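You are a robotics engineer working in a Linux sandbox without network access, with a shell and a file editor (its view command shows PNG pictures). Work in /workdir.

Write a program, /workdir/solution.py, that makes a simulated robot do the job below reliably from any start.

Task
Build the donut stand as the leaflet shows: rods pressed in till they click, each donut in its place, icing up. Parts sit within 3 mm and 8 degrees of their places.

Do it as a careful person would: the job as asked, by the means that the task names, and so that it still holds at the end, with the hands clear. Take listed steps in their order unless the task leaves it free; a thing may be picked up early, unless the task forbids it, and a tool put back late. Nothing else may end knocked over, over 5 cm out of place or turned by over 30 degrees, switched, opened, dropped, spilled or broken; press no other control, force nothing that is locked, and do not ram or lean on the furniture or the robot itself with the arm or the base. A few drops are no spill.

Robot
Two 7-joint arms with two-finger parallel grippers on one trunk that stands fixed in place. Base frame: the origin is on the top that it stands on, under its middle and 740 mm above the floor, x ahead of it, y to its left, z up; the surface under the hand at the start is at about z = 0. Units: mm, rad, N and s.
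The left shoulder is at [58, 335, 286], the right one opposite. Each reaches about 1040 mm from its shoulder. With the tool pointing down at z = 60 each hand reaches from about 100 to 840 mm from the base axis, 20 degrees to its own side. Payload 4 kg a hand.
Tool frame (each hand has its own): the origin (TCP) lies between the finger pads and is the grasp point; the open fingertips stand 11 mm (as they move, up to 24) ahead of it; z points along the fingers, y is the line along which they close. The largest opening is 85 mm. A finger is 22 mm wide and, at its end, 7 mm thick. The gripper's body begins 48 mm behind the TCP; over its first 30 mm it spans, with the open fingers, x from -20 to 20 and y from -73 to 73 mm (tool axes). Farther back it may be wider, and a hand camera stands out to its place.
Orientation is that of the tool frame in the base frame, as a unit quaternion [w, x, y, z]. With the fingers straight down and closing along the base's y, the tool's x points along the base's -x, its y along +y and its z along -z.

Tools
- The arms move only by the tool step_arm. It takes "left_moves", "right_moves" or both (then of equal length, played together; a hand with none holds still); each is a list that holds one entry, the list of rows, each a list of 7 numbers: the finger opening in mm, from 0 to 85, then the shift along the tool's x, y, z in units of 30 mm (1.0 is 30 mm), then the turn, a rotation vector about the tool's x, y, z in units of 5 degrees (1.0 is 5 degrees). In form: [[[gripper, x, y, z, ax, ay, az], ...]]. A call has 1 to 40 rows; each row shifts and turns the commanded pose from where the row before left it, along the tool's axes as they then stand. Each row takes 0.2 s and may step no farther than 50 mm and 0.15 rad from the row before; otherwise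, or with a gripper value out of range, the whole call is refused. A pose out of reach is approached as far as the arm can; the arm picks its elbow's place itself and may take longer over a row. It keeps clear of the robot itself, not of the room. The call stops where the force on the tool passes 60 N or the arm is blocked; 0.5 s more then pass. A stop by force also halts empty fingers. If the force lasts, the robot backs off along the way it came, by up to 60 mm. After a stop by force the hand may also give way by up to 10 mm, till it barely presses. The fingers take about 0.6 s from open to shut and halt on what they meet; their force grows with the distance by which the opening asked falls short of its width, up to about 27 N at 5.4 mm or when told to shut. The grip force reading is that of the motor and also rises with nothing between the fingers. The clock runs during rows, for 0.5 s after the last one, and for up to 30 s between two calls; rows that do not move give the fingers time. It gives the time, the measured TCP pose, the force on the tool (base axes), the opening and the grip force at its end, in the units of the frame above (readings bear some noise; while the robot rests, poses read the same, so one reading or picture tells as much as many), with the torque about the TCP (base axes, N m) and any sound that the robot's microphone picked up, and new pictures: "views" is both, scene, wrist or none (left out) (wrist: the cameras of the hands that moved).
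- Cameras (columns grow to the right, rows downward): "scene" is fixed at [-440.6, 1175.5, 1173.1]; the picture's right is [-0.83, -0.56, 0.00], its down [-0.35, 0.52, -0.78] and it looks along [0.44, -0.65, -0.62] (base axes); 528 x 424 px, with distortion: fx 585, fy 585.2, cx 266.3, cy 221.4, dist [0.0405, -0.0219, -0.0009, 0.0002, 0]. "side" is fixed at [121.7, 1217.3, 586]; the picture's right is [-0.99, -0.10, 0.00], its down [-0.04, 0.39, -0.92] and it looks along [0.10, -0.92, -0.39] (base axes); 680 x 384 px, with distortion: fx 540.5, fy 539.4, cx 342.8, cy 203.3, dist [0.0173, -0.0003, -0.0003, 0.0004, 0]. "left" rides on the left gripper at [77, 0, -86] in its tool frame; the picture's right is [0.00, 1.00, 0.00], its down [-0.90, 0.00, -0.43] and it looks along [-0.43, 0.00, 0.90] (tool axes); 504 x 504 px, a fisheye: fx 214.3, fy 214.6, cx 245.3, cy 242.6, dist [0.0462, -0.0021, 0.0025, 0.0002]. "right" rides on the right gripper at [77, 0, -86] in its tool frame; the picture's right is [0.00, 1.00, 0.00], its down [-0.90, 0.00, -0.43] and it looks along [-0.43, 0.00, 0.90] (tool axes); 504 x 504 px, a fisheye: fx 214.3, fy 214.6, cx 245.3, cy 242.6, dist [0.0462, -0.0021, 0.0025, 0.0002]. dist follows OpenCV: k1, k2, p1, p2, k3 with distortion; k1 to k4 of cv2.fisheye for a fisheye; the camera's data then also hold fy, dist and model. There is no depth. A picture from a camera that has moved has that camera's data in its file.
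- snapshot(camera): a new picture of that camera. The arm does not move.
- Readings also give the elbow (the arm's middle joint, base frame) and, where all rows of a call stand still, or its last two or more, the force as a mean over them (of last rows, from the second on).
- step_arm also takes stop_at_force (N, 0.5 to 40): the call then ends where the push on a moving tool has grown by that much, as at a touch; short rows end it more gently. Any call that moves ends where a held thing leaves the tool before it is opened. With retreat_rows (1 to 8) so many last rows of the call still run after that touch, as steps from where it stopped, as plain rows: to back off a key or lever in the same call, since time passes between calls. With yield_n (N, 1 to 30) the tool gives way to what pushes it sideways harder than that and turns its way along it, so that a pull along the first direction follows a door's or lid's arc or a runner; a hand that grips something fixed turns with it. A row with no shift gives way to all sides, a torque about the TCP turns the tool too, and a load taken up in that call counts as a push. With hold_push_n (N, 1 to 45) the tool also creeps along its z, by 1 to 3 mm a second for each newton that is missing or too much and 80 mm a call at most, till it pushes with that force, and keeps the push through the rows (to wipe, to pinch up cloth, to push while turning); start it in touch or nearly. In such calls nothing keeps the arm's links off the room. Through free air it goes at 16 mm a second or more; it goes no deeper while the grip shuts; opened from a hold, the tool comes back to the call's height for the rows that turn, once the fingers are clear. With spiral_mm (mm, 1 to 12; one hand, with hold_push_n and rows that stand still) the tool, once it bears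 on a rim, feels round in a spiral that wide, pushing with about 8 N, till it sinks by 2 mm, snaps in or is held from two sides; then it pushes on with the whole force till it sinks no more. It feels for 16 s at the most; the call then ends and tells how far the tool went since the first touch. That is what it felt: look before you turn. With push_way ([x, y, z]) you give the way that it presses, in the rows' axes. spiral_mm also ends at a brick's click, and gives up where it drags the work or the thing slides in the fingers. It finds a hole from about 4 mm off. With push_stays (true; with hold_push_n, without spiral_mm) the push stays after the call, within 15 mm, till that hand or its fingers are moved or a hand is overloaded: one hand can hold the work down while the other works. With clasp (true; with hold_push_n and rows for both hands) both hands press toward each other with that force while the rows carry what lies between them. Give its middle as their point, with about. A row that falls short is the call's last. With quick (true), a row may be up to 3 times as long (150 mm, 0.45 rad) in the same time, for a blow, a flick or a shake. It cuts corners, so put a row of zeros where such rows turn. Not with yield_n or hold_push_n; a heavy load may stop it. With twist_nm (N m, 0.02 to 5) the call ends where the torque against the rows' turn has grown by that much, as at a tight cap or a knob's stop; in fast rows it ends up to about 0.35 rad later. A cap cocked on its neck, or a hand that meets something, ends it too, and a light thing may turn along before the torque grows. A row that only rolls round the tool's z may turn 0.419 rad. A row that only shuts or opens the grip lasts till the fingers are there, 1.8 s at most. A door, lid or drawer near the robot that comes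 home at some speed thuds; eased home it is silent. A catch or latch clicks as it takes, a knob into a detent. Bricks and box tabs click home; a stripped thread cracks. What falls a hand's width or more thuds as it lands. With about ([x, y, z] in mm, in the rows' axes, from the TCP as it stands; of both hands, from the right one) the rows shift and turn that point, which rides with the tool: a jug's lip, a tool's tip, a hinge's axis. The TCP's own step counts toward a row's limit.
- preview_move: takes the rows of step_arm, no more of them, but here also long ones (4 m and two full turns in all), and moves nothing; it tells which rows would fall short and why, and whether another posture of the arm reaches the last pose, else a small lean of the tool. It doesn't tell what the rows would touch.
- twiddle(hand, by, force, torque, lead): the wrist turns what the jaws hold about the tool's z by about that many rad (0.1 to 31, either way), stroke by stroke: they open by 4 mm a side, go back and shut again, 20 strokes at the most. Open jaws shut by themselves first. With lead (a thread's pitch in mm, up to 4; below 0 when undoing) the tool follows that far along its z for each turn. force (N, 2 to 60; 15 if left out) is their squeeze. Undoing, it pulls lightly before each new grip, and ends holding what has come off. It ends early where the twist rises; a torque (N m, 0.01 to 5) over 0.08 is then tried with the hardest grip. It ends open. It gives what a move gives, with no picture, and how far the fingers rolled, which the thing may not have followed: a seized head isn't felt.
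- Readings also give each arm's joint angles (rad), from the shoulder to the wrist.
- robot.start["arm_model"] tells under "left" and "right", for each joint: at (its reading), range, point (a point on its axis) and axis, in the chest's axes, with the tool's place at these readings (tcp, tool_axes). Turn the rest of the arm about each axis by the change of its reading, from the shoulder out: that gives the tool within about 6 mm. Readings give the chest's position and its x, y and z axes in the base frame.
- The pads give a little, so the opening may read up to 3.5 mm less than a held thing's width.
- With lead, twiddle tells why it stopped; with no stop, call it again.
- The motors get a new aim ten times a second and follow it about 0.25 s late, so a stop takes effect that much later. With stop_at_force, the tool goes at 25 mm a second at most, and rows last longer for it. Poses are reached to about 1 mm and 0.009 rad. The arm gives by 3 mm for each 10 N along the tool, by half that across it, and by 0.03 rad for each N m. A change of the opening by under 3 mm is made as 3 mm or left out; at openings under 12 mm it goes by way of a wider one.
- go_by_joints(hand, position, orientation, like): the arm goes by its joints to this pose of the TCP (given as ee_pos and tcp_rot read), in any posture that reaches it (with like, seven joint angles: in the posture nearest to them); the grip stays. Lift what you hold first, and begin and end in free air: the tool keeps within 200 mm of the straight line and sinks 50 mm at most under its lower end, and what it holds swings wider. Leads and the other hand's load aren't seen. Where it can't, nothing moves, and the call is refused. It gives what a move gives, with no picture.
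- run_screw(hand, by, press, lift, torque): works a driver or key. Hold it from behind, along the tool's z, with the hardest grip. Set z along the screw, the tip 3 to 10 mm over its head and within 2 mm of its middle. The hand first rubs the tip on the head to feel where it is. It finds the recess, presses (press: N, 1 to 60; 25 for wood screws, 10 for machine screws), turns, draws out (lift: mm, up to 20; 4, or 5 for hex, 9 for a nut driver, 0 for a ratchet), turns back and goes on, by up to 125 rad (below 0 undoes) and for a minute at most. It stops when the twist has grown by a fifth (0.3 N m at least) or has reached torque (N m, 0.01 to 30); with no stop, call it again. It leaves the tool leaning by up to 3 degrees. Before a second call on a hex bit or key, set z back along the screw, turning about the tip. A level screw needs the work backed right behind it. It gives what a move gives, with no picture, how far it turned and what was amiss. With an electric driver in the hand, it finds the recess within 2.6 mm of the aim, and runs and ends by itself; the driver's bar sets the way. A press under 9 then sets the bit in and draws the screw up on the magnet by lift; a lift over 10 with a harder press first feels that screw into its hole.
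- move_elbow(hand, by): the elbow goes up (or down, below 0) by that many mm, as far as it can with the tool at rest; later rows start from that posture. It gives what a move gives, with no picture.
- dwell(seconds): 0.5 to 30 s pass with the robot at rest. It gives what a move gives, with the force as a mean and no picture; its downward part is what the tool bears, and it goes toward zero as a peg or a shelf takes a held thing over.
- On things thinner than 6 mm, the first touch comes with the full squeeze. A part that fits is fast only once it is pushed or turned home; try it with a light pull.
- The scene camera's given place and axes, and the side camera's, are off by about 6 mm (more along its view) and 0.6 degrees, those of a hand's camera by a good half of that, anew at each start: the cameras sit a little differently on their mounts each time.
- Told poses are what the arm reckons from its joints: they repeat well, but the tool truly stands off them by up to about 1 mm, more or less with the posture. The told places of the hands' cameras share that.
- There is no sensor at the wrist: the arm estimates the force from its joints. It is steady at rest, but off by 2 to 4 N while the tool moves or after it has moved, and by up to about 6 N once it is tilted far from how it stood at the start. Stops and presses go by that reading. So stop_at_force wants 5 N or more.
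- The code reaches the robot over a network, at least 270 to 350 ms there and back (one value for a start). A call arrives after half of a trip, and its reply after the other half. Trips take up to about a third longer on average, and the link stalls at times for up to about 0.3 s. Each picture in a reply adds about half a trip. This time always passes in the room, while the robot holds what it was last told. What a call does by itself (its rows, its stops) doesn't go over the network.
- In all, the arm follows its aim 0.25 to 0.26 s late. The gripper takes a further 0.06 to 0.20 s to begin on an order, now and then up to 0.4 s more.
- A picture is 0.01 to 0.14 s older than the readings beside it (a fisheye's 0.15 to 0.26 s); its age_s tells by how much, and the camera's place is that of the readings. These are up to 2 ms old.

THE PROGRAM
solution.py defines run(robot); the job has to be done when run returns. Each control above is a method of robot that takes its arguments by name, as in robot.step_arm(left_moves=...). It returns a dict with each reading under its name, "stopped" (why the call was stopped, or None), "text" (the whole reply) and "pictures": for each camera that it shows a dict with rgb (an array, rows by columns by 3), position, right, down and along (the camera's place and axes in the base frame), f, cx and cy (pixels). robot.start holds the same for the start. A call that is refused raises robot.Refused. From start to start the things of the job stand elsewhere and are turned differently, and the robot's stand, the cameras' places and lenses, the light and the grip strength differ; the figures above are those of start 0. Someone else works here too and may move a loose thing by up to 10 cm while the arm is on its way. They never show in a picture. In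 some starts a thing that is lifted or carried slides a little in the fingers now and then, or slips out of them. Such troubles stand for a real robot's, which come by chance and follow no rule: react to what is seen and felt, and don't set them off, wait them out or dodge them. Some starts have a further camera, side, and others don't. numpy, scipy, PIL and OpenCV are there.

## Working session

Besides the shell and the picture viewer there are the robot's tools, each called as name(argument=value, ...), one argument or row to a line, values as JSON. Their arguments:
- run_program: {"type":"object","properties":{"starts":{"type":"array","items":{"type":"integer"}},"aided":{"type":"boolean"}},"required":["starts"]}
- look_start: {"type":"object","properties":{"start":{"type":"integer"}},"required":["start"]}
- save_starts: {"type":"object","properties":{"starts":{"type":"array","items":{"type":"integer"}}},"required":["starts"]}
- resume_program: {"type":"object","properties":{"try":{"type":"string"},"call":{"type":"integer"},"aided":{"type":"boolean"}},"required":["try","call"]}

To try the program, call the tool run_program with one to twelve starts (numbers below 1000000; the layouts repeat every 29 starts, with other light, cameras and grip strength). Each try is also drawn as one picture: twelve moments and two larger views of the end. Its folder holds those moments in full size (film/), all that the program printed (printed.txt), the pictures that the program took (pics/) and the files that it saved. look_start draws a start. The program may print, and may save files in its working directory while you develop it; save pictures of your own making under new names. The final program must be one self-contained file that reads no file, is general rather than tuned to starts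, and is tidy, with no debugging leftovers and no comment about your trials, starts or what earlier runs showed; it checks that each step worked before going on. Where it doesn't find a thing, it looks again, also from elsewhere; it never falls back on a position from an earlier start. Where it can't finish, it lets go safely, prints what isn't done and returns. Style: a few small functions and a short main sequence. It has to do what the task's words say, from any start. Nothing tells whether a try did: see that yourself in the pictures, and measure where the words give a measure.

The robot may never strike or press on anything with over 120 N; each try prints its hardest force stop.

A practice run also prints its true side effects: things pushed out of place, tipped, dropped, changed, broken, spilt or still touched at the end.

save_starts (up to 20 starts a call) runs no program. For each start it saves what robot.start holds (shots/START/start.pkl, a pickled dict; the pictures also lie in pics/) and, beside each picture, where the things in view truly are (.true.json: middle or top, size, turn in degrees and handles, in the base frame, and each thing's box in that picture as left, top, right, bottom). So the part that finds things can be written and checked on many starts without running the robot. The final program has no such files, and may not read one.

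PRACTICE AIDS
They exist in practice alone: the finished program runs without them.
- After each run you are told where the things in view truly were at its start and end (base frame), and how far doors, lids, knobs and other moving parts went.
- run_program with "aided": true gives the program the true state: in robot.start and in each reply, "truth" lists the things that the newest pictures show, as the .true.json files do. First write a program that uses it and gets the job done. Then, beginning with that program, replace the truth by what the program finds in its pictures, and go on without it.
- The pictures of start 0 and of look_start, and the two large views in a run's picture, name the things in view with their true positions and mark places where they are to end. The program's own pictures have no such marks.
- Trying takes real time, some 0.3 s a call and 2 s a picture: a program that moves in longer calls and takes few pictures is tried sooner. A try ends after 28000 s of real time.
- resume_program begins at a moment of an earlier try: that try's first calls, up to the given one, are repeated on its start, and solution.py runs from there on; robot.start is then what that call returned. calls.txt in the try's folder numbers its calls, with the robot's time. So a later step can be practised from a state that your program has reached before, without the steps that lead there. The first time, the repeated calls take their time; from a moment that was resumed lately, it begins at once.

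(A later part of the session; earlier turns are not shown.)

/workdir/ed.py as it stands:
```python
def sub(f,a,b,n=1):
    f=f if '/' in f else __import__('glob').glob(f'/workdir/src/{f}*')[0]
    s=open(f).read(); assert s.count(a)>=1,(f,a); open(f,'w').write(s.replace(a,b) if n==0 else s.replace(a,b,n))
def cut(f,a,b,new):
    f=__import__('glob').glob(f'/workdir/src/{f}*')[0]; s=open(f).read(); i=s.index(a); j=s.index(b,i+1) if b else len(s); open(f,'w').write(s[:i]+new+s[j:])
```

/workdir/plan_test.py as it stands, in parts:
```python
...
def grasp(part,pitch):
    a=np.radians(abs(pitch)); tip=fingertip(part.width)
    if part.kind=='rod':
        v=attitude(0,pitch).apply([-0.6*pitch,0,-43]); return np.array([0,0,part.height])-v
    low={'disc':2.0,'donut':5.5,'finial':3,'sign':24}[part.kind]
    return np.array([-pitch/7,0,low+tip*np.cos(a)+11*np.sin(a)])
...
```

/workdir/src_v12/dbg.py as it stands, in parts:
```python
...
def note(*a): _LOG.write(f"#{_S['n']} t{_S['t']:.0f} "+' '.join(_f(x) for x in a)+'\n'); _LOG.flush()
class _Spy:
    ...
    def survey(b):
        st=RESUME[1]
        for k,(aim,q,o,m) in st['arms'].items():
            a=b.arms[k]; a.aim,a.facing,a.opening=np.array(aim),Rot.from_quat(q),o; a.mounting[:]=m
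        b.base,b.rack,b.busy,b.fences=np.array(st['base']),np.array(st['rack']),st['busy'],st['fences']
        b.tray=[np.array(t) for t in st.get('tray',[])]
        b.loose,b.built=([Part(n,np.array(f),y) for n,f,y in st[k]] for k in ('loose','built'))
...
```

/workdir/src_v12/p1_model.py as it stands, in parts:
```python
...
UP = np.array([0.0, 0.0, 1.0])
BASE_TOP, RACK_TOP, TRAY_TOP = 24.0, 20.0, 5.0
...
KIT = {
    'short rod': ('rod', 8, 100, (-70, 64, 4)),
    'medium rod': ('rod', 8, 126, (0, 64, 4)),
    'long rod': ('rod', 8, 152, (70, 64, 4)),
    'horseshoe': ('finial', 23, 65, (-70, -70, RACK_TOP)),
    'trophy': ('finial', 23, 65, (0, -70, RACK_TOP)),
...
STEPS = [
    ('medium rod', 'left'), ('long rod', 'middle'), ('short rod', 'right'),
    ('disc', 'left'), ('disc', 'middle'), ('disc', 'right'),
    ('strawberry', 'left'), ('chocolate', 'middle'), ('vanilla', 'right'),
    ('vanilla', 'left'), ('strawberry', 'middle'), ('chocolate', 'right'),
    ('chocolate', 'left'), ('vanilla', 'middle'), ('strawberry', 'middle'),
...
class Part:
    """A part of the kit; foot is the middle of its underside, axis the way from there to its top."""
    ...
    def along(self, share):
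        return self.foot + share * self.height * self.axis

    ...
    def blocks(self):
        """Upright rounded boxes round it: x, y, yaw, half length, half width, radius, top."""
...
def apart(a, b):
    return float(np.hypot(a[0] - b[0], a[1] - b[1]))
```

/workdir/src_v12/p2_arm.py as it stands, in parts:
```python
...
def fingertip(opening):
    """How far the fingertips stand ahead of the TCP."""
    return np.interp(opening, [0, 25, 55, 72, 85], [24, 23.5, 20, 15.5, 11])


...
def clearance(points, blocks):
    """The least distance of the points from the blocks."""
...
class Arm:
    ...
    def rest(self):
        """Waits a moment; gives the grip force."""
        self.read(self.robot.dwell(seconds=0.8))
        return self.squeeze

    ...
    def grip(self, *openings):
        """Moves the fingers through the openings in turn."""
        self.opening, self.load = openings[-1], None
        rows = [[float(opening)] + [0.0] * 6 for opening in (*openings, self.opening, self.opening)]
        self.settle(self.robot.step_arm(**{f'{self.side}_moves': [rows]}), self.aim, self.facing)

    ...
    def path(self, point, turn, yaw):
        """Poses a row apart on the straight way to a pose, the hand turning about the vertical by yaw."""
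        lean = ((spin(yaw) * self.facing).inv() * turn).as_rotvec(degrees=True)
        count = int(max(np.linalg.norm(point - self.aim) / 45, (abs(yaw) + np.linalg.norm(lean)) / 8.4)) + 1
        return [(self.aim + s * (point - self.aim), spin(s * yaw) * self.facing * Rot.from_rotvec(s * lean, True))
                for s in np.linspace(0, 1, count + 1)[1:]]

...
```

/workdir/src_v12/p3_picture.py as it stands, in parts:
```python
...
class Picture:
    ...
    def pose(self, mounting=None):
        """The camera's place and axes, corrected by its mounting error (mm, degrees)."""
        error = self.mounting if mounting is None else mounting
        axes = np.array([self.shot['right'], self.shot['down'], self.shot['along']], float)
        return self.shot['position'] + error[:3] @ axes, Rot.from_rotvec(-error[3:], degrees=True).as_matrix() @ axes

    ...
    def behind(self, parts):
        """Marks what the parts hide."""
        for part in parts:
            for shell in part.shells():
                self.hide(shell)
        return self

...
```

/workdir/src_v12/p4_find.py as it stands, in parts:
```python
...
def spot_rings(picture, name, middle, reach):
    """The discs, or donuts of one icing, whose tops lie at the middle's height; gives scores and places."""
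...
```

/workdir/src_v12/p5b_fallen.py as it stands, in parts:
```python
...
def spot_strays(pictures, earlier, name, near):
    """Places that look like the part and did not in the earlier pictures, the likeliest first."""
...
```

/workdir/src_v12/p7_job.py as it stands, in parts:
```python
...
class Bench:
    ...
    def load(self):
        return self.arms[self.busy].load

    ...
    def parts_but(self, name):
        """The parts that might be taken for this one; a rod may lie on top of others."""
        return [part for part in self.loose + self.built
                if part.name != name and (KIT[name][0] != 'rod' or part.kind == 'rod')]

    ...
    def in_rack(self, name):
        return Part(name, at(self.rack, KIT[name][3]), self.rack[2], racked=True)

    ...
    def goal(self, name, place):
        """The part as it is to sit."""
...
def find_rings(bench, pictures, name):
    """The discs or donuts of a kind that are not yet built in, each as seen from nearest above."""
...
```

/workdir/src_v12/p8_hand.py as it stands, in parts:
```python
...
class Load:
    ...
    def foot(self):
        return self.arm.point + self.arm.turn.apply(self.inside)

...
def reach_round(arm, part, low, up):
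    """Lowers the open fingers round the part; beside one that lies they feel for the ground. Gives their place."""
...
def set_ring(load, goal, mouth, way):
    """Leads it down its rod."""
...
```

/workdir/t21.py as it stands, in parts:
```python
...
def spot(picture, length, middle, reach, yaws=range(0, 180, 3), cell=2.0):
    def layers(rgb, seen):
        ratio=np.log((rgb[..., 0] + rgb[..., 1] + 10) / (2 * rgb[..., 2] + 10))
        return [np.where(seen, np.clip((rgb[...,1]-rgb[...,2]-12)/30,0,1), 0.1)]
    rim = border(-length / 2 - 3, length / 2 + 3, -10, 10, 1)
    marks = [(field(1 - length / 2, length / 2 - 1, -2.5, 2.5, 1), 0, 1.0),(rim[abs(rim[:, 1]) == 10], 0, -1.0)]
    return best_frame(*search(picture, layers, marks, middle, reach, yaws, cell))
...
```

```bash
cd /workdir && cat > /tmp/e2.py <<'EOF'
import sys; sys.path.insert(0,'/workdir')
from ed import sub,cut
cut('p7', 'def find_rings(', 'def survey(', '''def find_rings(bench, pictures, name):
    """Where discs or donuts of a kind show, whether clearly, and a rank that favours a view from right above."""
    floor, rise = (RACK_TOP, 11) if name == 'disc' else (TRAY_TOP, 21)
    for picture in pictures:
        camera = picture.pose()[0]
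        for score, place in spot_rings(picture, name, np.array([270, camera[1], floor + rise]), 300):
            ground = bench.floor(place)
            place = camera + (place - camera) * (ground + rise - camera[2]) / (place[2] - camera[2])
            yield Part(name, place - rise * UP), score > 0.47, score - apart(place, camera) / 1500


def take_stock(bench, pictures):
    """Finds the loose parts anew; tells whether all show clearly. Rings that show poorly only make up the number."""
    done, all_clear = [part.name for part in bench.built], True
    bench.loose = [bench.in_rack(name) for name, (*_, home) in KIT.items() if home and name not in done]
    names = 'disc' if done.count('disc') < 3 else 'dough', 'chocolate', 'strawberry', 'vanilla'
    found = [sighting for name in names for sighting in find_rings(bench, pictures, name)]
    for ring, is_clear, _ in sorted(found, key=lambda sighting: sighting[1:], reverse=True):
        known = bench.loose + bench.built
        if ((is_clear or len(known) < len(STEPS)) and sum(part.name == ring.name for part in known) < 3
                and all(apart(ring.foot, part.foot) > 30 for part in known if part.is_ring)):
            bench.loose.append(ring)
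            all_clear &= is_clear
    note('stock', bench.rack, len(bench.loose) + len(bench.built), all_clear)
    return all_clear and len(bench.loose) + len(bench.built) == len(STEPS)


''')
sub('p7', """        self.base = self.rack = self.busy = self.mishap = None
        self.loose, self.built, self.fences, self.tray, self.first_pictures = [], [], [], [], []
""", """        self.base = self.rack = self.busy = None
        self.loose, self.built, self.fences, self.tray, self.first_pictures, self.mishaps = [], [], [], [], [], []
""")
sub('p7', """    def look(self, arm, without=None):
""", """    def is_wedged(self, part):
        \"\"\"Whether it is a ring that leans on something or bears another, or at which the hand has failed twice.\"\"\"
        failures = sum(apart(spot, part.foot) < 20 and spot[2] < part.foot[2] + 110 for spot in self.mishaps)
        return part.is_ring and (failures > 1 or clearance(part.foot[None], self.blocks(part)) < 21)

    def look(self, arm, without=None):
""")
sub('p8', "    parts, found = [part for part in bench.loose if part.name == goal.name], []\n",
          "    parts, found = [part for part in bench.loose if part.name == goal.name and not bench.is_wedged(part)], []\n")
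sub('p8', """def reach_round(arm, part, low, up):
""", """def reach_round(arm, part, grasp, low, up):
""")
sub('p8', """        low = arm.point + 1.2 * UP
""", """        growth = (fingertip(grasp.opening) - fingertip(grasp.width)) * arm.facing.apply(UP)[2]
        low = arm.point + (1 + growth) * UP
""")
sub('p8', "low = reach_round(arm, part, low, up)", "low = reach_round(arm, part, grasp, low, up)")
sub('p8', """        arm.grip(0)
        arm.rest()
    note('grip'""", """        arm.grip(max(0, grasp.width - 11) if part.lying else 0)  # the tips grow toward the ground as they shut
        arm.rest()
    note('grip'""")
sub('p8', """    inside: np.ndarray

""", """    inside: np.ndarray
    way: Approach = None

""")
sub('p8', "def set_ring(load, goal, mouth, way):", "def set_ring(load, goal, mouth):")
sub('p8', "level = (way.low - load.grasp.offset)[2]", "level = (load.way.low - load.grasp.offset)[2]")
sub('p9', "    bench.mishap = arm.point\n", "    bench.mishaps.append(arm.point)\n")
sub('p9', """    now = [picture.behind(bench.parts_but(goal.name)) for picture in pictures]
    spots = [*spot_strays(now, bench.first_pictures, goal.name, bench.mishap)[:3], bench.mishap]
""", """    now, mishap = [picture.behind(bench.parts_but(goal.name)) for picture in pictures], bench.mishaps[-1]
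    spots = [*spot_strays(now, bench.first_pictures, goal.name, mishap)[:3], mishap]
""")
sub('p9', "np.linalg.norm(bench.mishap - part.along(0.5))", "np.linalg.norm(mishap - part.along(0.5))")
EOF
python3 /tmp/e2.py; sed -n '/^def carry/,/^def is_seen/p' src/p8_hand.py; sed -n '/^def shoves/,/^def turn_over/p' src/p9_main.py; sed -n '/^def make_good/,$p' src/p9_main.py
```

```text
def carry(bench, goal, grasp):
    """Brings the load above its goal; gives the way by which it is to go down."""
    load = bench.load
    ways = setting(bench, load.arm.side, load.part, goal, grasp)
    costs = [way.cost + turning_cost(load.part, load.heading, way.heading) for way in ways]
    for k in np.argsort(costs)[:5]:
        note('set', ways[k].heading, costs[k])
        if costs[k] < np.inf and ways[k].reached_by(load.arm):
            return ways[k]
    raise Trouble('its place is out of reach')


def build_in(bench, place):
    """Carries the load to its place, measures the base once more, and sets it there."""
    load, goal = bench.load, bench.goal(bench.load.part.name, place)
    arm, way = load.arm, carry(bench, goal, load.grasp)
    level = max((part.along(1)[2] for part in bench.pile(goal.foot)), default=BASE_TOP)
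    load.bring(np.array([*goal.foot[:2], level + (55 if level == BASE_TOP else 35)]))
    bench.measure('base', bench.look(arm).behind([Part(goal.name, load.foot(), goal.yaw)]))
    goal = bench.goal(goal.name, place)
    arm.face(load.grasp.pose(goal, way.heading)[1])
    setter = functools.partial(set_ring, way=way) if goal.is_ring else set_rod if goal.kind == 'rod' else set_on
    try:
        setter(load, goal, np.array([*goal.foot[:2], level]))
    except Slipped:
        if goal.kind == 'rod':
            raise
        print(f'The {goal.name} slipped as it was set down.')
    release(load)
    check(bench, goal, arm, way)


def is_seen(picture, ring, below):
def shoves(bench, part):
    """Where shut fingertips might be set, behind a part or on its back, with the push from there and its cost."""
    def gain(push):
        gaps = [clearance(body + share * push, blocks) for share in np.linspace(0, 1, 7)]
        return (min(40, gaps[-1]) + 3 * (min(gaps) - gaps[0])) / 5 - np.linalg.norm(push) / 50

    blocks, body = bench.blocks(part), np.array([part.along(share) for share in (0, 0.5, 1)])
    middle, half = part.along(0.17 if part.kind == 'finial' else 0.5), HALF_THICKNESS[part.kind]
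    corners = np.vstack([body + part.axes(0).apply([0, side * part.width / 2, 0]) for side in (-1, 1)])
    for way in circle(1, 16):
        push, back = max((length * way for length in (45, 90, 135)), key=gain), ((middle - corners) @ way).max() + 15
        behind = middle - back * way
        behind[2] = max(corners[:, 2].min() - half, bench.floor(behind))
        if behind[2] < middle[2]:
            yield Part(part.name, behind + 10 * UP, bearing_of(way)), push, np.random.uniform(0, 2) - gain(push)
        yield Part(part.name, middle + half * UP, bearing_of(way)), push, (1 if part.kind == 'rod' else 7) - gain(push)


def shove(bench, part):
    """Moves a part that lies too cramped to be taken toward open ground; gives it as it should lie now."""
    tips = [Grasp(p, tip_offset(p, 0, 0), 0, 0, (0, 90, 180, 270), abs(p) / 40) for p in (0, -20, 20, -35, 35)]
    blocks, pushes, choices = bench.blocks(part), {}, []
    for start, push, cost in shoves(bench, part):
        pushes[start] = push
        for more, side, _, tip, way in ways_to(bench, start, tips, blocks):
            if all(gap_at(way.low + share * push, way.turn, 0, blocks) > 1 for share in (0.3, 0.6, 1)):
                choices.append((cost + more, side, start, tip, way))
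    arm, start, _, way = go_over(bench, choices)
    if not (arm.sink(way.clear[2] - way.low[2] - 6) and arm.sink(14)):
        arm.move(arm.point - 1.5 * UP)
    before = arm.point
    arm.move(arm.aim + pushes[start], 4, stop_at_force=10)
    note('drag', pushes[start], arm.force, arm.point - way.low)
    moved = Part(part.name, part.foot + 0.7 * (arm.point - before), part.yaw, part.axis)
    arm.rise()
    return moved


def turn_over(bench, donut):
def make_good(bench, name, place):
    """Looks again after a mishap. A part that has not strayed is sought in the rack, a rod also loose in its bush."""
    pictures = look_again(bench, name)
    for donut in [part for part in bench.loose if part.name == 'dough'][:1]:
        turn_over(bench, donut)
        look_again(bench, name)
    kind, *_, home = KIT[name]
    if home:
        goal, in_bush = bench.goal(name, place), kind == 'rod' and bench.setbacks[name] % 2 == 0
        bench.update(find_stray(bench, pictures, goal) or (goal if in_bush else bench.in_rack(name)))


# ---------------------------------------------------------------- the job


def do_step(bench, name, place):
    """Builds one part in; after a mishap it frees the hand, looks again and begins anew."""
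    last = None
    for _ in range(10):
        try:
            if isinstance(last, Silent):
                turn_round(bench, bench.goal(name, place))
            else:
                if last:
                    make_good(bench, name, place)
                take(bench, bench.goal(name, place))
            return build_in(bench, place)
        except Trouble as trouble:
            last = trouble
            print(f'The {name} ({place}): {trouble}.')
            note('TROUBLE', trouble)
            bench.setbacks[name] += 1
            free_hand(bench)
    raise Trouble(f'the {name} could not be built in')


def run(robot):
    bench = Bench(robot)
    try:
        survey(bench)
        for name, place in STEPS:
            do_step(bench, name, place)
    except Trouble as trouble:
        print(f'Stopped: {trouble}. Not done:', ', '.join(f'{n} ({p})' for n, p in STEPS[len(bench.built):]))
    else:
        print('The donut stand is built.')
    for arm in bench.arms.values():
        arm.park()
```

```bash
cd /workdir && ls src && wc -l src/*.py && cat build.sh && cat force.sh && cat ed.py
```

```text
dbg.py
p1_model.py
p2_arm.py
p3_picture.py
p4_find.py
p5_edges.py
p5b_fallen.py
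p6_plan.py
p7_job.py
p8_hand.py
p9_main.py
   67 src/dbg.py
  133 src/p1_model.py
  240 src/p2_arm.py
   56 src/p3_picture.py
  100 src/p4_find.py
  141 src/p5_edges.py
  105 src/p5b_fallen.py
  156 src/p6_plan.py
  194 src/p7_job.py
  367 src/p8_hand.py
  282 src/p9_main.py
 1841 total
#!/bin/bash
# ./build.sh [final] | [RUN STEP [COUNT]]
cd /workdir
if [ "$1" = final ]; then cat src/p[0-9]*.py | grep -v '^ *note(' | sed -e :a -e '/^\n*$/{$d;N;ba' -e '}' > solution.py; exit; fi
cat src/p[0-9]*.py > solution.py
python3 - "$@" >> solution.py <<'P'
import sys,pickle,glob
a=sys.argv[1:]; R=None; C=0
if a and a[0]!='-':
    d=glob.glob(f'/workdir/runs/{a[0]}*')[0]; R=pickle.load(open(d+'/states.pkl','rb'))[int(a[1])]
    L=open(d+'/log.txt').read().split('\n'); T=[l.split()[1] for l in L if l.startswith(f'#{R[0]} ')][0]
    print('resume',d,'log call',R[0],T,[l for l in open(d+'/calls.txt').read().split('\n') if l and abs(float(l.split()[1])-float(T[1:]))<0.6],file=sys.stderr)
if len(a)>2: C=int(a[2])
if len(a)>3: R=(int(a[3]),R[1],a[4])
print(f'RESUME={R!r}\nCOUNT={C}')
P
cat src/dbg.py >> solution.py
python3 -m py_compile solution.py
#!/bin/bash
cd /workdir; ./build.sh - 0 ${2:-0} && cat exp_force.py >> solution.py && echo "FORCE=$1" >> solution.py && python3 -m py_compile solution.py
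def sub(f,a,b,n=1):
    f=f if '/' in f else __import__('glob').glob(f'/workdir/src/{f}*')[0]
    s=open(f).read(); assert s.count(a)>=1,(f,a); open(f,'w').write(s.replace(a,b) if n==0 else s.replace(a,b,n))
def cut(f,a,b,new):
    f=__import__('glob').glob(f'/workdir/src/{f}*')[0]; s=open(f).read(); i=s.index(a); j=s.index(b,i+1) if b else len(s); open(f,'w').write(s[:i]+new+s[j:])
```

```bash
cd /workdir && cat src/p8*.py
```

```text
# ---------------------------------------------------------------- taking a part


@dataclass
class Load:
    """A part in a hand, and the heading from which it was taken; its foot lies at inside, in the tool frame."""
    arm: Arm
    part: Part
    grasp: Grasp
    heading: float
    inside: np.ndarray
    way: Approach = None

    def foot(self):
        return self.arm.point + self.arm.turn.apply(self.inside)

    def found_at(self, foot):
        self.inside = self.arm.turn.inv().apply(foot - self.arm.point)

    def bring(self, foot, stride=40, **feel):
        """Moves the foot to a point, from where the readings put it now."""
        return self.arm.move(self.arm.aim + foot - self.foot(), stride, **feel)

    def sightings(self):
        """Where a donut shows between the fingers."""
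        if self.part.kind != 'donut':
            return []
        return [place for _, place in spot_rings(self.arm.look(), self.part.name, self.foot() + 21 * UP, 10)]

    def is_there(self):
        """A donut is held so lightly that it may be seen where it is not felt."""
        return self.arm.holds() or bool(self.sightings())


def ways_to(bench, part, holds, blocks):
    """Ways to get the fingers to a part, as cost, side, part, grasp and approach; little room costs."""
    return [(way.cost + hold.cost + 0.5 * (side != bench.busy), side, part, hold, way)
            for side, hold in itertools.product(SIGN, holds) for heading in hold.headings_at(part)
            if (way := approach(side, part, hold, heading, blocks))]


def options(bench, goal):
    """Ways to a part that suits the goal, by which the hand also has room to set it there."""
    parts, found = [part for part in bench.loose if part.name == goal.name and not bench.is_wedged(part)], []
    if parts and parts[0].lying and goal.kind == 'rod':
        return ways_to(bench, parts[0], grasps(parts[0]), bench.blocks(parts[0]))
    for side, grasp in itertools.product(SIGN, grasps(parts[0]) if parts else []):
        settings = setting(bench, side, parts[0], goal, grasp)
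        cost = grasp.cost + 0.3 * (side != bench.busy) + 0.5 * bench.setbacks[goal.name, side, grasp.pitch]
        for part in parts if settings else []:
            blocks, headings = bench.blocks(part), grasp.headings_at(part)
            for way in filter(None, (approach(side, part, grasp, heading, blocks) for heading in headings)):
                onward = min(s.cost + turning_cost(part, way.heading, s.heading) for s in settings)
                found.append((cost + way.cost + onward, side, part, grasp, way))
    return [choice for choice in found if choice[0] < np.inf]


def measure_lean(picture, rod):
    """A rod that has been handled may lean in its hole."""
    score, top = spot_rod_end(picture, rod.along(1), True)
    note('lean', score, top - rod.along(1))
    if score < 0.5 or apart(top, rod.foot) > rod.height / 6.5:
        raise Trouble('it does not stand where it was sought')
    if apart(top, rod.foot) > 3:
        pivot = rod.foot + 8 * UP
        rod.axis = unit(top - pivot)
        rod.foot = pivot - 8 * rod.axis


def measure_ring(picture, part, reach):
    """Where a disc or donut is, within reach of where it is thought to be."""
    found = spot_rings(picture, part.name, part.foot + UP * min(part.height, 21), reach)
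    if not found:
        raise Trouble('it is not where it should be')
    guess = Part(part.name, np.array([*found[0][1][:2], part.foot[2]]))
    pose, share = fit(picture, [(outline(guess, picture), None, 1)], [*guess.foot[:2], 0, guess.foot[2]],
                      [2, 2, 0.01, 0.3], (4, 2))
    note('ring', found[0][0], guess.foot - part.foot, pose[[0, 1, 3]] - part.foot, share)
    return np.array([*pose[:2], part.foot[2]]) if share > 0.4 else guess.foot


def reach_round(arm, part, grasp, low, up):
    """Lowers the open fingers round the part; beside one that lies they feel for the ground. Gives their place."""
    arm.move(low + 55 * up)
    arm.move(low + 40 * up)
    if not arm.move(arm.aim + low + 8 * part.lying * up - arm.point, 10, stop_at_force=7):
        raise Trouble('the fingers met something')
    if part.lying and not arm.sink(15):
        growth = (fingertip(grasp.opening) - fingertip(grasp.width)) * arm.facing.apply(UP)[2]
        low = arm.point + (1 + growth) * UP
        arm.move(low)
    return low


def shut_gently(arm):
    """Shuts on a donut no farther than it takes to feel it."""
    for opening in (49, 47.5, 46):
        arm.grip(opening + 9, opening + 6, opening + 3, opening)
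        felt = np.mean([arm.rest() for _ in range(4)])
        note('felt', opening, arm.width, felt)
        if felt > 0.7:
            break


def close_on(bench, arm, part, grasp, way):
    """Shuts the fingers on the part and lifts it."""
    (low, turn), up = grasp.pose(part, way.heading), UP if part.lying else part.axis
    arm.face(turn)
    low = reach_round(arm, part, grasp, low, up)
    if part.is_ring and apart(measure_ring(bench.look(arm, part), part, 15), part.foot) > 4:
        raise Trouble('it is not between the fingers')
    if part.kind == 'donut':
        shut_gently(arm)
    else:
        arm.grip(max(0, grasp.width - 11) if part.lying else 0)  # the tips grow toward the ground as they shut
        arm.rest()
    note('grip', arm.width, arm.squeeze, arm.point - low)
    if not arm.holds() or not -12 < arm.width - grasp.width < 3:
        arm.grip(grasp.opening)
        raise Trouble('the fingers missed it')
    foot = low - (turn * grasp.turn.inv()).apply(grasp.offset)
    arm.load = Load(arm, part, grasp, way.heading, arm.turn.inv().apply(foot - arm.point) * [1, 0, 1])
    bench.loose.remove(part)
    arm.move(low + 25 * up, 8)
    arm.move(arm.aim + way.clear - way.low - 25 * UP)
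    arm.move(way.top)


def go_over(bench, choices):
    """Brings an open hand over a part by the cheapest choice that the arm can do; gives arm, part, grasp and way."""
    for _, side, part, grasp, way in sorted(choices, key=lambda choice: choice[0])[:6]:
        note('take', part.name, side, grasp.pitch, grasp.width, way.heading, way.cost)
        arm = bench.use(side)
        arm.grip(grasp.opening)
        if way.reached_by(arm):
            return arm, part, grasp, way
    raise Trouble('it is not to be seen, or no hand has room at it')


def present(arm, inside, heading, pitch):
    """Takes a hand to its own side of the robot's front, to pass a level rod; gives where it is to go from there."""
    aside = np.array([0.0, SIGN[arm.side], 0.0])
    turn = Rot.from_euler('x', -90 * aside[1], degrees=True) * attitude(heading, pitch)
    point = np.array([430.0, 0.0, 310.0]) - turn.apply(inside)
    if not arm.jump(point + 90 * aside, turn, [point - 70 * aside]):
        raise Trouble('the hands do not get together')
    return point


def change_hands(bench, grasp, inside):
    """The other hand shuts on the rod; then the first lets go and draws back."""
    rod, giver, taker = bench.load.part, bench.load.arm, bench.arms[OTHER[bench.busy]]
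    taker.grip(0)
    taker.rest()
    note('passed', taker.width, taker.squeeze, taker.force, giver.force)
    if not taker.holds():
        raise Trouble('the other hand missed it')
    taker.load, bench.busy = Load(taker, bench.in_rack(rod.name), grasp, 0, inside), taker.side
    giver.grip(40)
    giver.move(giver.aim - 80 * giver.facing.apply(UP))
    taker.move(taker.aim + [0, 100 * SIGN[taker.side], 0])
    giver.park()
    taker.face(attitude(180))


def hand_over(bench):
    """Passes a rod to the other hand, which feels for its free end and takes it there, crosswise to the first."""
    load, giver, taker = bench.load, bench.load.arm, bench.arms[OTHER[bench.busy]]
    taker.grip(0)
    out, ready = np.array([0.0, SIGN[taker.side], 0.0]), present(taker, 50 * UP, 180, 0)
    giver.move(present(giver, load.inside, out[1] * (-90 if load.grasp.pitch > 0 else 90), load.grasp.pitch))
    taker.move(ready)
    if taker.move(ready - 55 * out, CREEP, stop_at_force=TOUCH):
        raise Trouble('its end is not felt')
    pads = giver.point + giver.turn.apply([[x, 0, fingertip(8)] for x in (-11, 11)])
    touch, depth = taker.point, min(40, ((taker.point - pads) @ out).min() - fingertip(0) - 4)
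    note('felt end', (touch - load.foot()) @ out - 24, depth)
    taker.move(touch + 4 * out)
    taker.grip(30)
    taker.move(touch - depth * out, 10, stop_at_force=TOUCH)
    grasp = end_grasp(load.part, (touch - taker.point) @ out)
    change_hands(bench, grasp, grasp.offset)


def turn_round(bench, rod):
    """Draws a rod out of its bush; the other hand takes it by the middle, and hands it back the other way round."""
    bench.update(rod)
    close_on(bench, *go_over(bench, ways_to(bench, rod, [end_grasp(rod, 28)], bench.blocks(rod))))
    load, taker, half = bench.load, bench.arms[OTHER[bench.busy]], rod.height / 2
    taker.grip(36)
    ready = present(taker, 10 * UP, 90 * SIGN[taker.side], 90)
    load.arm.move(present(load.arm, load.inside - half * UP, 180, 0))
    taker.move(ready, 10, stop_at_force=TOUCH)
    change_hands(bench, Grasp(-90, np.array([-10, 0, half]), 8, 30), np.array([-half, 0, 10]))
    hand_over(bench)


def take(bench, goal):
    """Picks up a part for a goal; a rod that lies is passed on, till a hand that can set it holds it by its end."""
    arm, part, grasp, way = go_over(bench, options(bench, goal))
    arm.move(way.low + 70 * UP)
    if part.is_ring:
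        part.foot = measure_ring(bench.look(arm, part), part, 25)
    elif part.racked and not bench.measure('rack', bench.look(arm)):
        raise Trouble('the rack is not where it was')
    if part.kind == 'rod' and not part.lying and bench.setbacks[part.name]:
        measure_lean(arm.look(), part)
    close_on(bench, arm, part, grasp, way)
    if part.kind == 'rod' and part.lying:
        hand_over(bench)
        if all(way.cost > 0.8 for way in setting(bench, bench.busy, bench.load.part, goal, bench.load.grasp)):
            hand_over(bench)


# ---------------------------------------------------------------- setting a part

# where to try for a hole, in turn, with x along the hand's heading
TRIES = sorted(np.vstack([[0, 0, 0], field(-2.6, 2.6, -2.6, 2.6, 1.29)]), key=lambda p: np.hypot(p[0], 1.3 * p[1]))[:22]


def touch_down(load, spot):
    """Touches a rod down on a level spot, to learn how far it stands out of the fingers."""
    load.bring(spot + 28 * UP)
    if load.bring(spot - 10 * UP, CREEP, stop_at_force=TOUCH):
        raise Trouble('the rod does not touch down')
    note('touch', load.foot() - spot, load.arm.force)
    load.found_at(np.array([*load.foot()[:2], spot[2]]))
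    load.bring(spot + 4 * UP)


def measure_foot(load):
    """Looks at a held rod's foot against the white base."""
    picture, (x, y, z) = load.arm.look(), load.foot()
    pose, share = fit(picture, [(outline(Part(load.part.name, load.foot()), picture), BLUE, 1)], [x, y, 0, z],
                      [2, 2, 0.01, 0.01], (4, 2))
    note('foot', spin(-heading_of(load.arm.turn)).apply(pose[[0, 1, 3]] - [x, y, z]), share)
    if share > 0.5:
        load.found_at(pose[[0, 1, 3]])


def thread(load, mouth, depth, above=12):
    """Lowers the foot through the mouth; where it lands on the rim, lifts it and tries a little aside.

    Tells whether it then came to bear on something, short of the depth."""
    arm = load.arm
    for offset in TRIES:
        spot = mouth + spin(heading_of(arm.facing)).apply(offset)
        load.bring(spot + above * UP)
        free = load.bring(spot - 5 * UP, CREEP, stop_at_force=TOUCH) and arm.sink(depth - 5)
        sunk = mouth[2] - load.foot()[2]
        note('tried', offset, spin(-heading_of(arm.facing)).apply(load.foot() - mouth), depth, arm.force)
        if free or sunk > 6:
            return not free
        above = 4 - sunk
        arm.move(arm.aim + 4 * UP)
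    raise Trouble('it does not go in')


def release(load):
    load.arm.grip(load.grasp.opening)
    load.arm.move(load.arm.aim + 15 * UP, 8)


def set_rod(load, goal, mouth):
    """Presses it down till it clicks; if that takes much, it slides up in the fingers till the palm bears on it."""
    arm = load.arm
    touch_down(load, mouth + arm.facing.apply([0, 15, 0]))
    measure_foot(load)
    arm.clicks = 0
    thread(load, mouth, BASE_TOP - SEAT + 3, above=4)
    if not arm.clicks and load.foot()[2] > SEAT + 3.5:
        raise Trouble('it jams in the bush')
    with contextlib.suppress(Trouble):
        while not arm.clicks and arm.force[2] < 50 and arm.point[2] + 48 > goal.height:
            arm.move(arm.aim - 3 * UP)
    note('pressed', arm.point, arm.force)
    arm.move(arm.point)


def set_ring(load, goal, mouth):
    """Leads it down its rod."""
    arm = load.arm
    ahead = spin(heading_of(arm.turn)).apply([1, 0, 0])
    for place in load.sightings()[:1]:
        note('sighted', (place - load.foot()) @ ahead)
        load.found_at(load.foot() + 0.5 * ((place - load.foot()) @ ahead) * ahead)
    level = (load.way.low - load.grasp.offset)[2] + (0.5 if goal.kind == 'disc' else 1.5)
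    thread(load, mouth, mouth[2] - level)
    for _ in range(3):
        if load.foot()[2] > level + 4:
            note('bound', load.foot()[2] - level, arm.force)
            arm.sink(arm.aim[2] - arm.point[2] + load.foot()[2] - level)


def set_on(load, goal, mouth):
    """Lowers a finial onto its rod, or the sign into the slot, till it rests."""
    if not thread(load, mouth, mouth[2] - goal.foot[2] + 5):
        raise Trouble('it does not come to rest in its place')


def is_felt(bench, part):
    """Whether a pinch finds the sign, or a finial's flat figure, which it also turns true to the base."""
    flat = part.figure() if part.kind == 'finial' else part
    arm, _, pinch, way = go_over(bench, ways_to(bench, flat, grasps(flat), bench.blocks(part)))
    if not arm.move(way.low, 10, stop_at_force=7):
        raise Trouble('the fingers met something')
    arm.grip(0)
    note('pinch', arm.width, arm.squeeze, arm.force)
    there = max(0.8, pinch.width - 4) < arm.width < pinch.width + 6
    arm.grip(pinch.opening)
    way.leave(arm)
    return there


def carry(bench, goal, grasp):
    """Brings the load above its goal; gives the way by which it is to go down."""
    load = bench.load
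    ways = setting(bench, load.arm.side, load.part, goal, grasp)
    costs = [way.cost + turning_cost(load.part, load.heading, way.heading) for way in ways]
    for k in np.argsort(costs)[:5]:
        note('set', ways[k].heading, costs[k])
        if costs[k] < np.inf and ways[k].reached_by(load.arm):
            return ways[k]
    raise Trouble('its place is out of reach')


def build_in(bench, place):
    """Carries the load to its place, measures the base once more, and sets it there."""
    load, goal = bench.load, bench.goal(bench.load.part.name, place)
    arm, way = load.arm, carry(bench, goal, load.grasp)
    level = max((part.along(1)[2] for part in bench.pile(goal.foot)), default=BASE_TOP)
    load.bring(np.array([*goal.foot[:2], level + (55 if level == BASE_TOP else 35)]))
    bench.measure('base', bench.look(arm).behind([Part(goal.name, load.foot(), goal.yaw)]))
    goal = bench.goal(goal.name, place)
    arm.face(load.grasp.pose(goal, way.heading)[1])
    setter = functools.partial(set_ring, way=way) if goal.is_ring else set_rod if goal.kind == 'rod' else set_on
    try:
        setter(load, goal, np.array([*goal.foot[:2], level]))
    except Slipped:
        if goal.kind == 'rod':
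            raise
        print(f'The {goal.name} slipped as it was set down.')
    release(load)
    check(bench, goal, arm, way)


def is_seen(picture, ring, below):
    """Whether a ring shows in its place; as white icing may glare, it is enough if it hides the ring below."""
    def shows(part):
        return bool(spot_rings(picture, part.name, part.foot + min(part.height, 21) * UP, 8))

    return shows(ring) or (below.is_ring and not shows(below))


def check(bench, part, arm, way):
    """Counts the part as built in, if a ring is then seen in its place, a rod has clicked, or the others are felt."""
    arm.move(np.array([*arm.aim[:2], way.clear[2]]))
    pile = bench.pile(part.foot)
    bench.built.append(part)
    bench.measure('base', bench.look(arm), least=3)
    seen = part.is_ring and is_seen(arm.look(), part, pile[-1])
    way.leave(arm)
    if not (seen if part.is_ring else arm.clicks if part.kind == 'rod' else is_felt(bench, part)):
        bench.built.remove(part)
        raise Silent('it did not click') if part.kind == 'rod' else Trouble('it is not in its place')
```

```bash
cd /workdir && cat src/p9*.py
```

```text
# ---------------------------------------------------------------- making mishaps good


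def put_down(bench, goal):
    """Sets the load down on level ground."""
    load = bench.load
    way = carry(bench, goal, load.grasp)
    load.arm.sink(way.clear[2] - way.low[2] + 6)
    release(load)
    way.leave(load.arm)


def stand_back(bench):
    """Sets the load down in its place in the rack, or a ring where it lay."""
    load, name = bench.load, bench.load.part.name
    home = bench.in_rack(name) if load.part.home else load.part
    way = carry(bench, home, load.grasp)
    if home.home:
        load.bring(home.foot + 60 * UP)
        bench.measure('rack', bench.look(load.arm))
        home = bench.in_rack(name)
    if home.kind == 'rod':
        touch_down(load, at(bench.rack, [home.home[0] + 16, home.home[1], RACK_TOP]))
    thread(load, home.foot + 12 * UP, 17 if home.home else 12, above=16)
    release(load)
    way.leave(load.arm)


def free_hand(bench):
    """Gets the working hand empty and above everything; a load that can't go back is let go where it touches down."""
    arm = bench.arms[bench.busy]
    bench.mishaps.append(arm.point)
    try:
        bench.arms[OTHER[arm.side]].park()
        arm.rise()
        if arm.load:
            bench.setbacks[arm.load.part.name, arm.side, arm.load.grasp.pitch] += 1
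            if arm.load.part.lying:
                put_down(bench, arm.load.part)
            else:
                stand_back(bench)
    except Trouble as trouble:
        print(f'Freeing the hand: {trouble}.')
        note('TROUBLE again', trouble)
        if arm.load:
            arm.sink(arm.load.foot()[2])
            release(arm.load)
        arm.rise()


def look_again(bench, name):
    """Finds the loose parts anew, and the base and the rack if they have been moved; gives the pictures."""
    for pictures in look_over(bench, bench.setbacks[name] // 2):
        for which, frame in (('base', bench.base), ('rack', bench.rack)):
            bench.measure(which, min(pictures, key=lambda picture: apart(picture.pose()[0], frame)), least=5)
        if take_stock(bench, pictures):
            break
    return pictures


def views_of(bench, spot):
    """Pictures of a spot from round about above it, or else from the robot's front; none if no hand gets there."""
    def plan(side, middle, yaw, height):
        turn = attitude(yaw)
        points = middle + circle(90, 4) - turn.apply([77, 0, height])
        gap = min(gap_at(point, turn, 85, bench.blocks()) for point in points)
        return min(best_posture(side, points, turn)[1], (gap - 25) / 50) - height / 1000, turn, points

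    sides = sorted(SIGN, key=lambda side: -SIGN[side] * spot[1])
    for shift, side in itertools.product((0, 70, 140), sides):
        middle = spot + shift * unit([400, 0, spot[2]] - spot)
        room, turn, points = max((plan(side, middle, yaw, height) for yaw in ALL_ROUND for height in (115, 165, 230)),
                                 key=lambda found: found[0])
        if room > -0.2 and bench.use(side).jump(aloft(side, points[0], turn, 290), turn, points):
            arm = bench.arms[side]
            pictures = [arm.look() for point in points if arm.move(point)]
            arm.rise()
            return pictures
    return []


def as_it_lies(bench, name, middle, turn):
    """A part that is not upright, from its middle and its turn; a sign that is nearly level lies flat."""
    (kind, _, height, _), (across, normal, axis) = KIT[name], turn.as_matrix().T
    yaw = bearing_of(axis)
    if kind == 'sign' and abs(normal[2]) > 0.98 and middle[2] < bench.floor(middle) + 6:
        axis = unit(axis * [1, 1, 0])
    elif kind == 'sign':
        yaw += np.degrees(np.arctan(across[2] / (across @ np.cross(UP, axis))))
    return Part(name, middle - (11 if kind == 'finial' else height / 2) * axis, yaw, axis)


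def measure_stray(bench, name, spot):
    """The part as it lies about a spot, or a finial or the sign as it stands there; None if it is not there."""
    others, home, spot = bench.parts_but(name), bench.in_rack(name), np.array([*spot[:2], 20])
    if not (views := [view.behind(others) for view in views_of(bench, spot)]):
        return None
    score, middle, turn = climb(views, name, climb(views, name, spot, 16)[1], 2)
    rise, yaw, is_home = turn.apply(UP)[2], bearing_of(turn.apply([1, 0, 0])), apart(middle, home.foot) < 7
    note('stray', name, score, middle, turn.apply(UP), yaw)
    if score < 0.15 or (home.kind == 'rod' and abs(rise) > 0.75):
        return None
    if is_home and (abs(rise) > 0.75 if name == 'sign' else rise > 0.75 and np.cos(np.radians(yaw - home.yaw)) > 0.97):
        return home
    if rise < 0.75:
        return as_it_lies(bench, name, middle, turn)
    return Part(name, np.array([*middle[:2], bench.floor(middle)]), yaw)


def find_stray(bench, pictures, goal):
    """Looks for a part that may have fallen, and works it free; a finial or the sign is also stood up."""
    now, mishap = [picture.behind(bench.parts_but(goal.name)) for picture in pictures], bench.mishaps[-1]
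    spots = [*spot_strays(now, bench.first_pictures, goal.name, mishap)[:3], mishap]
    part = next(filter(None, (measure_stray(bench, goal.name, spot) for spot in spots)), None)
    for turn in range(5):
        if not part or part.racked:
            return part
        bench.update(part)
        is_stuck = part.lying and turn == 0 and np.linalg.norm(mishap - part.along(0.5)) < 80
        if not is_stuck and (part.kind == 'rod' or not part.lying) and options(bench, goal):
            return part
        place = part.kind != 'rod' and not is_stuck and resting_place(bench, part)
        part = shift(bench, place) if place else shove(bench, part)
        part = measure_stray(bench, goal.name, part.along(0.2 if part.kind == 'finial' else 0.5))
    raise Trouble('it does not come free')


def resting_place(bench, part):
    """Where a stray can be stood, else laid so that it can; a finial that stands cramped is moved by its figure."""
    def cost(*stages):
        bench.update(stages[0])
        first = min((choice[0] for choice in options(bench, stages[1])), default=np.inf)
        return first + (cost(*stages[1:]) if len(stages) > 2 and first < np.inf else 0)

    def laid(spot, yaw):
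        axis = spin(yaw).apply([1, 0, 0])
        return Part(name, spot + HALF_THICKNESS[part.kind] * UP - part.height / 2 * axis, yaw, axis)

    def stood(spot):
        return bench.in_rack(name) if name == 'sign' else Part(name, spot)

    name, spots = part.name, [*at(bench.rack, [[x, 45, RACK_TOP] for x in (-37, 37)])]
    spots += [np.mean(bench.tray, 0)] * (name != 'sign')  # the sign would not show on the tray
    direct = [(part, stood(spot)) for spot in spots if name != 'sign' or part.axis[2] in (0, 1)]
    if name != 'sign' and not part.lying:
        direct = [(part.figure(), Part(name, spot, yaw).figure()) for spot in spots for yaw in (90, 180, 270)]
    detours = [(part, laid(spot, yaw), stood(spot)) for spot in spots for yaw in range(0, 360, 45) if part.lying]
    for routes in filter(None, (direct, detours)):
        least, route = min(((cost(*route), route) for route in routes), key=lambda found: found[0])
        bench.update(route[0])
        if least < np.inf:
            return route[1]
    return None


def shift(bench, goal):
    """Takes a stray and sets it down as the goal, which it gives back."""
    take(bench, goal)
    if goal.kind == 'finial' and not goal.lying:
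        bench.load.grasp.slack = 34  # wide enough to let the figure out
    if goal.racked:
        stand_back(bench)
    else:
        put_down(bench, goal)
    return goal


def shoves(bench, part):
    """Where shut fingertips might be set, behind a part or on its back, with the push from there and its cost."""
    def gain(push):
        gaps = [clearance(body + share * push, blocks) for share in np.linspace(0, 1, 7)]
        return (min(40, gaps[-1]) + 3 * (min(gaps) - gaps[0])) / 5 - np.linalg.norm(push) / 50

    blocks, body = bench.blocks(part), np.array([part.along(share) for share in (0, 0.5, 1)])
    middle, half = part.along(0.17 if part.kind == 'finial' else 0.5), HALF_THICKNESS[part.kind]
    corners = np.vstack([body + part.axes(0).apply([0, side * part.width / 2, 0]) for side in (-1, 1)])
    for way in circle(1, 16):
        push, back = max((length * way for length in (45, 90, 135)), key=gain), ((middle - corners) @ way).max() + 15
        behind = middle - back * way
        behind[2] = max(corners[:, 2].min() - half, bench.floor(behind))
        if behind[2] < middle[2]:
            yield Part(part.name, behind + 10 * UP, bearing_of(way)), push, np.random.uniform(0, 2) - gain(push)
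        yield Part(part.name, middle + half * UP, bearing_of(way)), push, (1 if part.kind == 'rod' else 7) - gain(push)


def shove(bench, part):
    """Moves a part that lies too cramped to be taken toward open ground; gives it as it should lie now."""
    tips = [Grasp(p, tip_offset(p, 0, 0), 0, 0, (0, 90, 180, 270), abs(p) / 40) for p in (0, -20, 20, -35, 35)]
    blocks, pushes, choices = bench.blocks(part), {}, []
    for start, push, cost in shoves(bench, part):
        pushes[start] = push
        for more, side, _, tip, way in ways_to(bench, start, tips, blocks):
            if all(gap_at(way.low + share * push, way.turn, 0, blocks) > 1 for share in (0.3, 0.6, 1)):
                choices.append((cost + more, side, start, tip, way))
    arm, start, _, way = go_over(bench, choices)
    if not (arm.sink(way.clear[2] - way.low[2] - 6) and arm.sink(14)):
        arm.move(arm.point - 1.5 * UP)
    before = arm.point
    arm.move(arm.aim + pushes[start], 4, stop_at_force=10)
    note('drag', pushes[start], arm.force, arm.point - way.low)
    moved = Part(part.name, part.foot + 0.7 * (arm.point - before), part.yaw, part.axis)
    arm.rise()
    return moved


def turn_over(bench, donut):
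    """Stands a donut on its rim on the tray, takes a new hold with the hand more upright, and tips it on from there."""
    def headings(spot):
        return [way.heading for way in setting(bench, arm.side, donut, spot, upright)]

    take(bench, donut)
    load, arm, pitch = bench.load, bench.load.arm, bench.load.grasp.pitch
    middle = load.inside + load.grasp.turn.inv().apply(donut.height / 2 * UP)
    leaning, upright = (Grasp(p, [22, 0, 27] - attitude(0, p).apply(middle), donut.width, 13)
                        for p in (pitch + 90, pitch + 52))
    free = [Part(donut.name, spot) for spot in bench.tray if all(apart(spot, part.foot) > 70 for part in bench.loose)]
    spot = max(free or [donut], key=lambda spot: len(headings(spot)))
    leaning.headings = headings(spot)
    way = carry(bench, spot, leaning)
    arm.move(way.low, 10)
    if not arm.rows_through([upright.pose(spot, way.heading)]):
        raise Trouble('there is no room to turn it over')
    arm.grip(leaning.opening)
    arm.glide(*upright.pose(spot, way.heading))
    shut_gently(arm)
    arm.move(arm.aim + 8 * UP)
    arm.glide(way.low + 8 * UP, way.turn)
    arm.move(way.low + 3 * UP)
    release(load)
    way.leave(arm)


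def make_good(bench, name, place):
    """Looks again after a mishap. A part that has not strayed is sought in the rack, a rod also loose in its bush."""
    pictures = look_again(bench, name)
    for donut in [part for part in bench.loose if part.name == 'dough'][:1]:
        turn_over(bench, donut)
        look_again(bench, name)
    kind, *_, home = KIT[name]
    if home:
        goal, in_bush = bench.goal(name, place), kind == 'rod' and bench.setbacks[name] % 2 == 0
        bench.update(find_stray(bench, pictures, goal) or (goal if in_bush else bench.in_rack(name)))


# ---------------------------------------------------------------- the job


def do_step(bench, name, place):
    """Builds one part in; after a mishap it frees the hand, looks again and begins anew."""
    last = None
    for _ in range(10):
        try:
            if isinstance(last, Silent):
                turn_round(bench, bench.goal(name, place))
            else:
                if last:
                    make_good(bench, name, place)
                take(bench, bench.goal(name, place))
            return build_in(bench, place)
        except Trouble as trouble:
            last = trouble
            print(f'The {name} ({place}): {trouble}.')
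            note('TROUBLE', trouble)
            bench.setbacks[name] += 1
            free_hand(bench)
    raise Trouble(f'the {name} could not be built in')


def run(robot):
    bench = Bench(robot)
    try:
        survey(bench)
        for name, place in STEPS:
            do_step(bench, name, place)
    except Trouble as trouble:
        print(f'Stopped: {trouble}. Not done:', ', '.join(f'{n} ({p})' for n, p in STEPS[len(bench.built):]))
    else:
        print('The donut stand is built.')
    for arm in bench.arms.values():
        arm.park()
```

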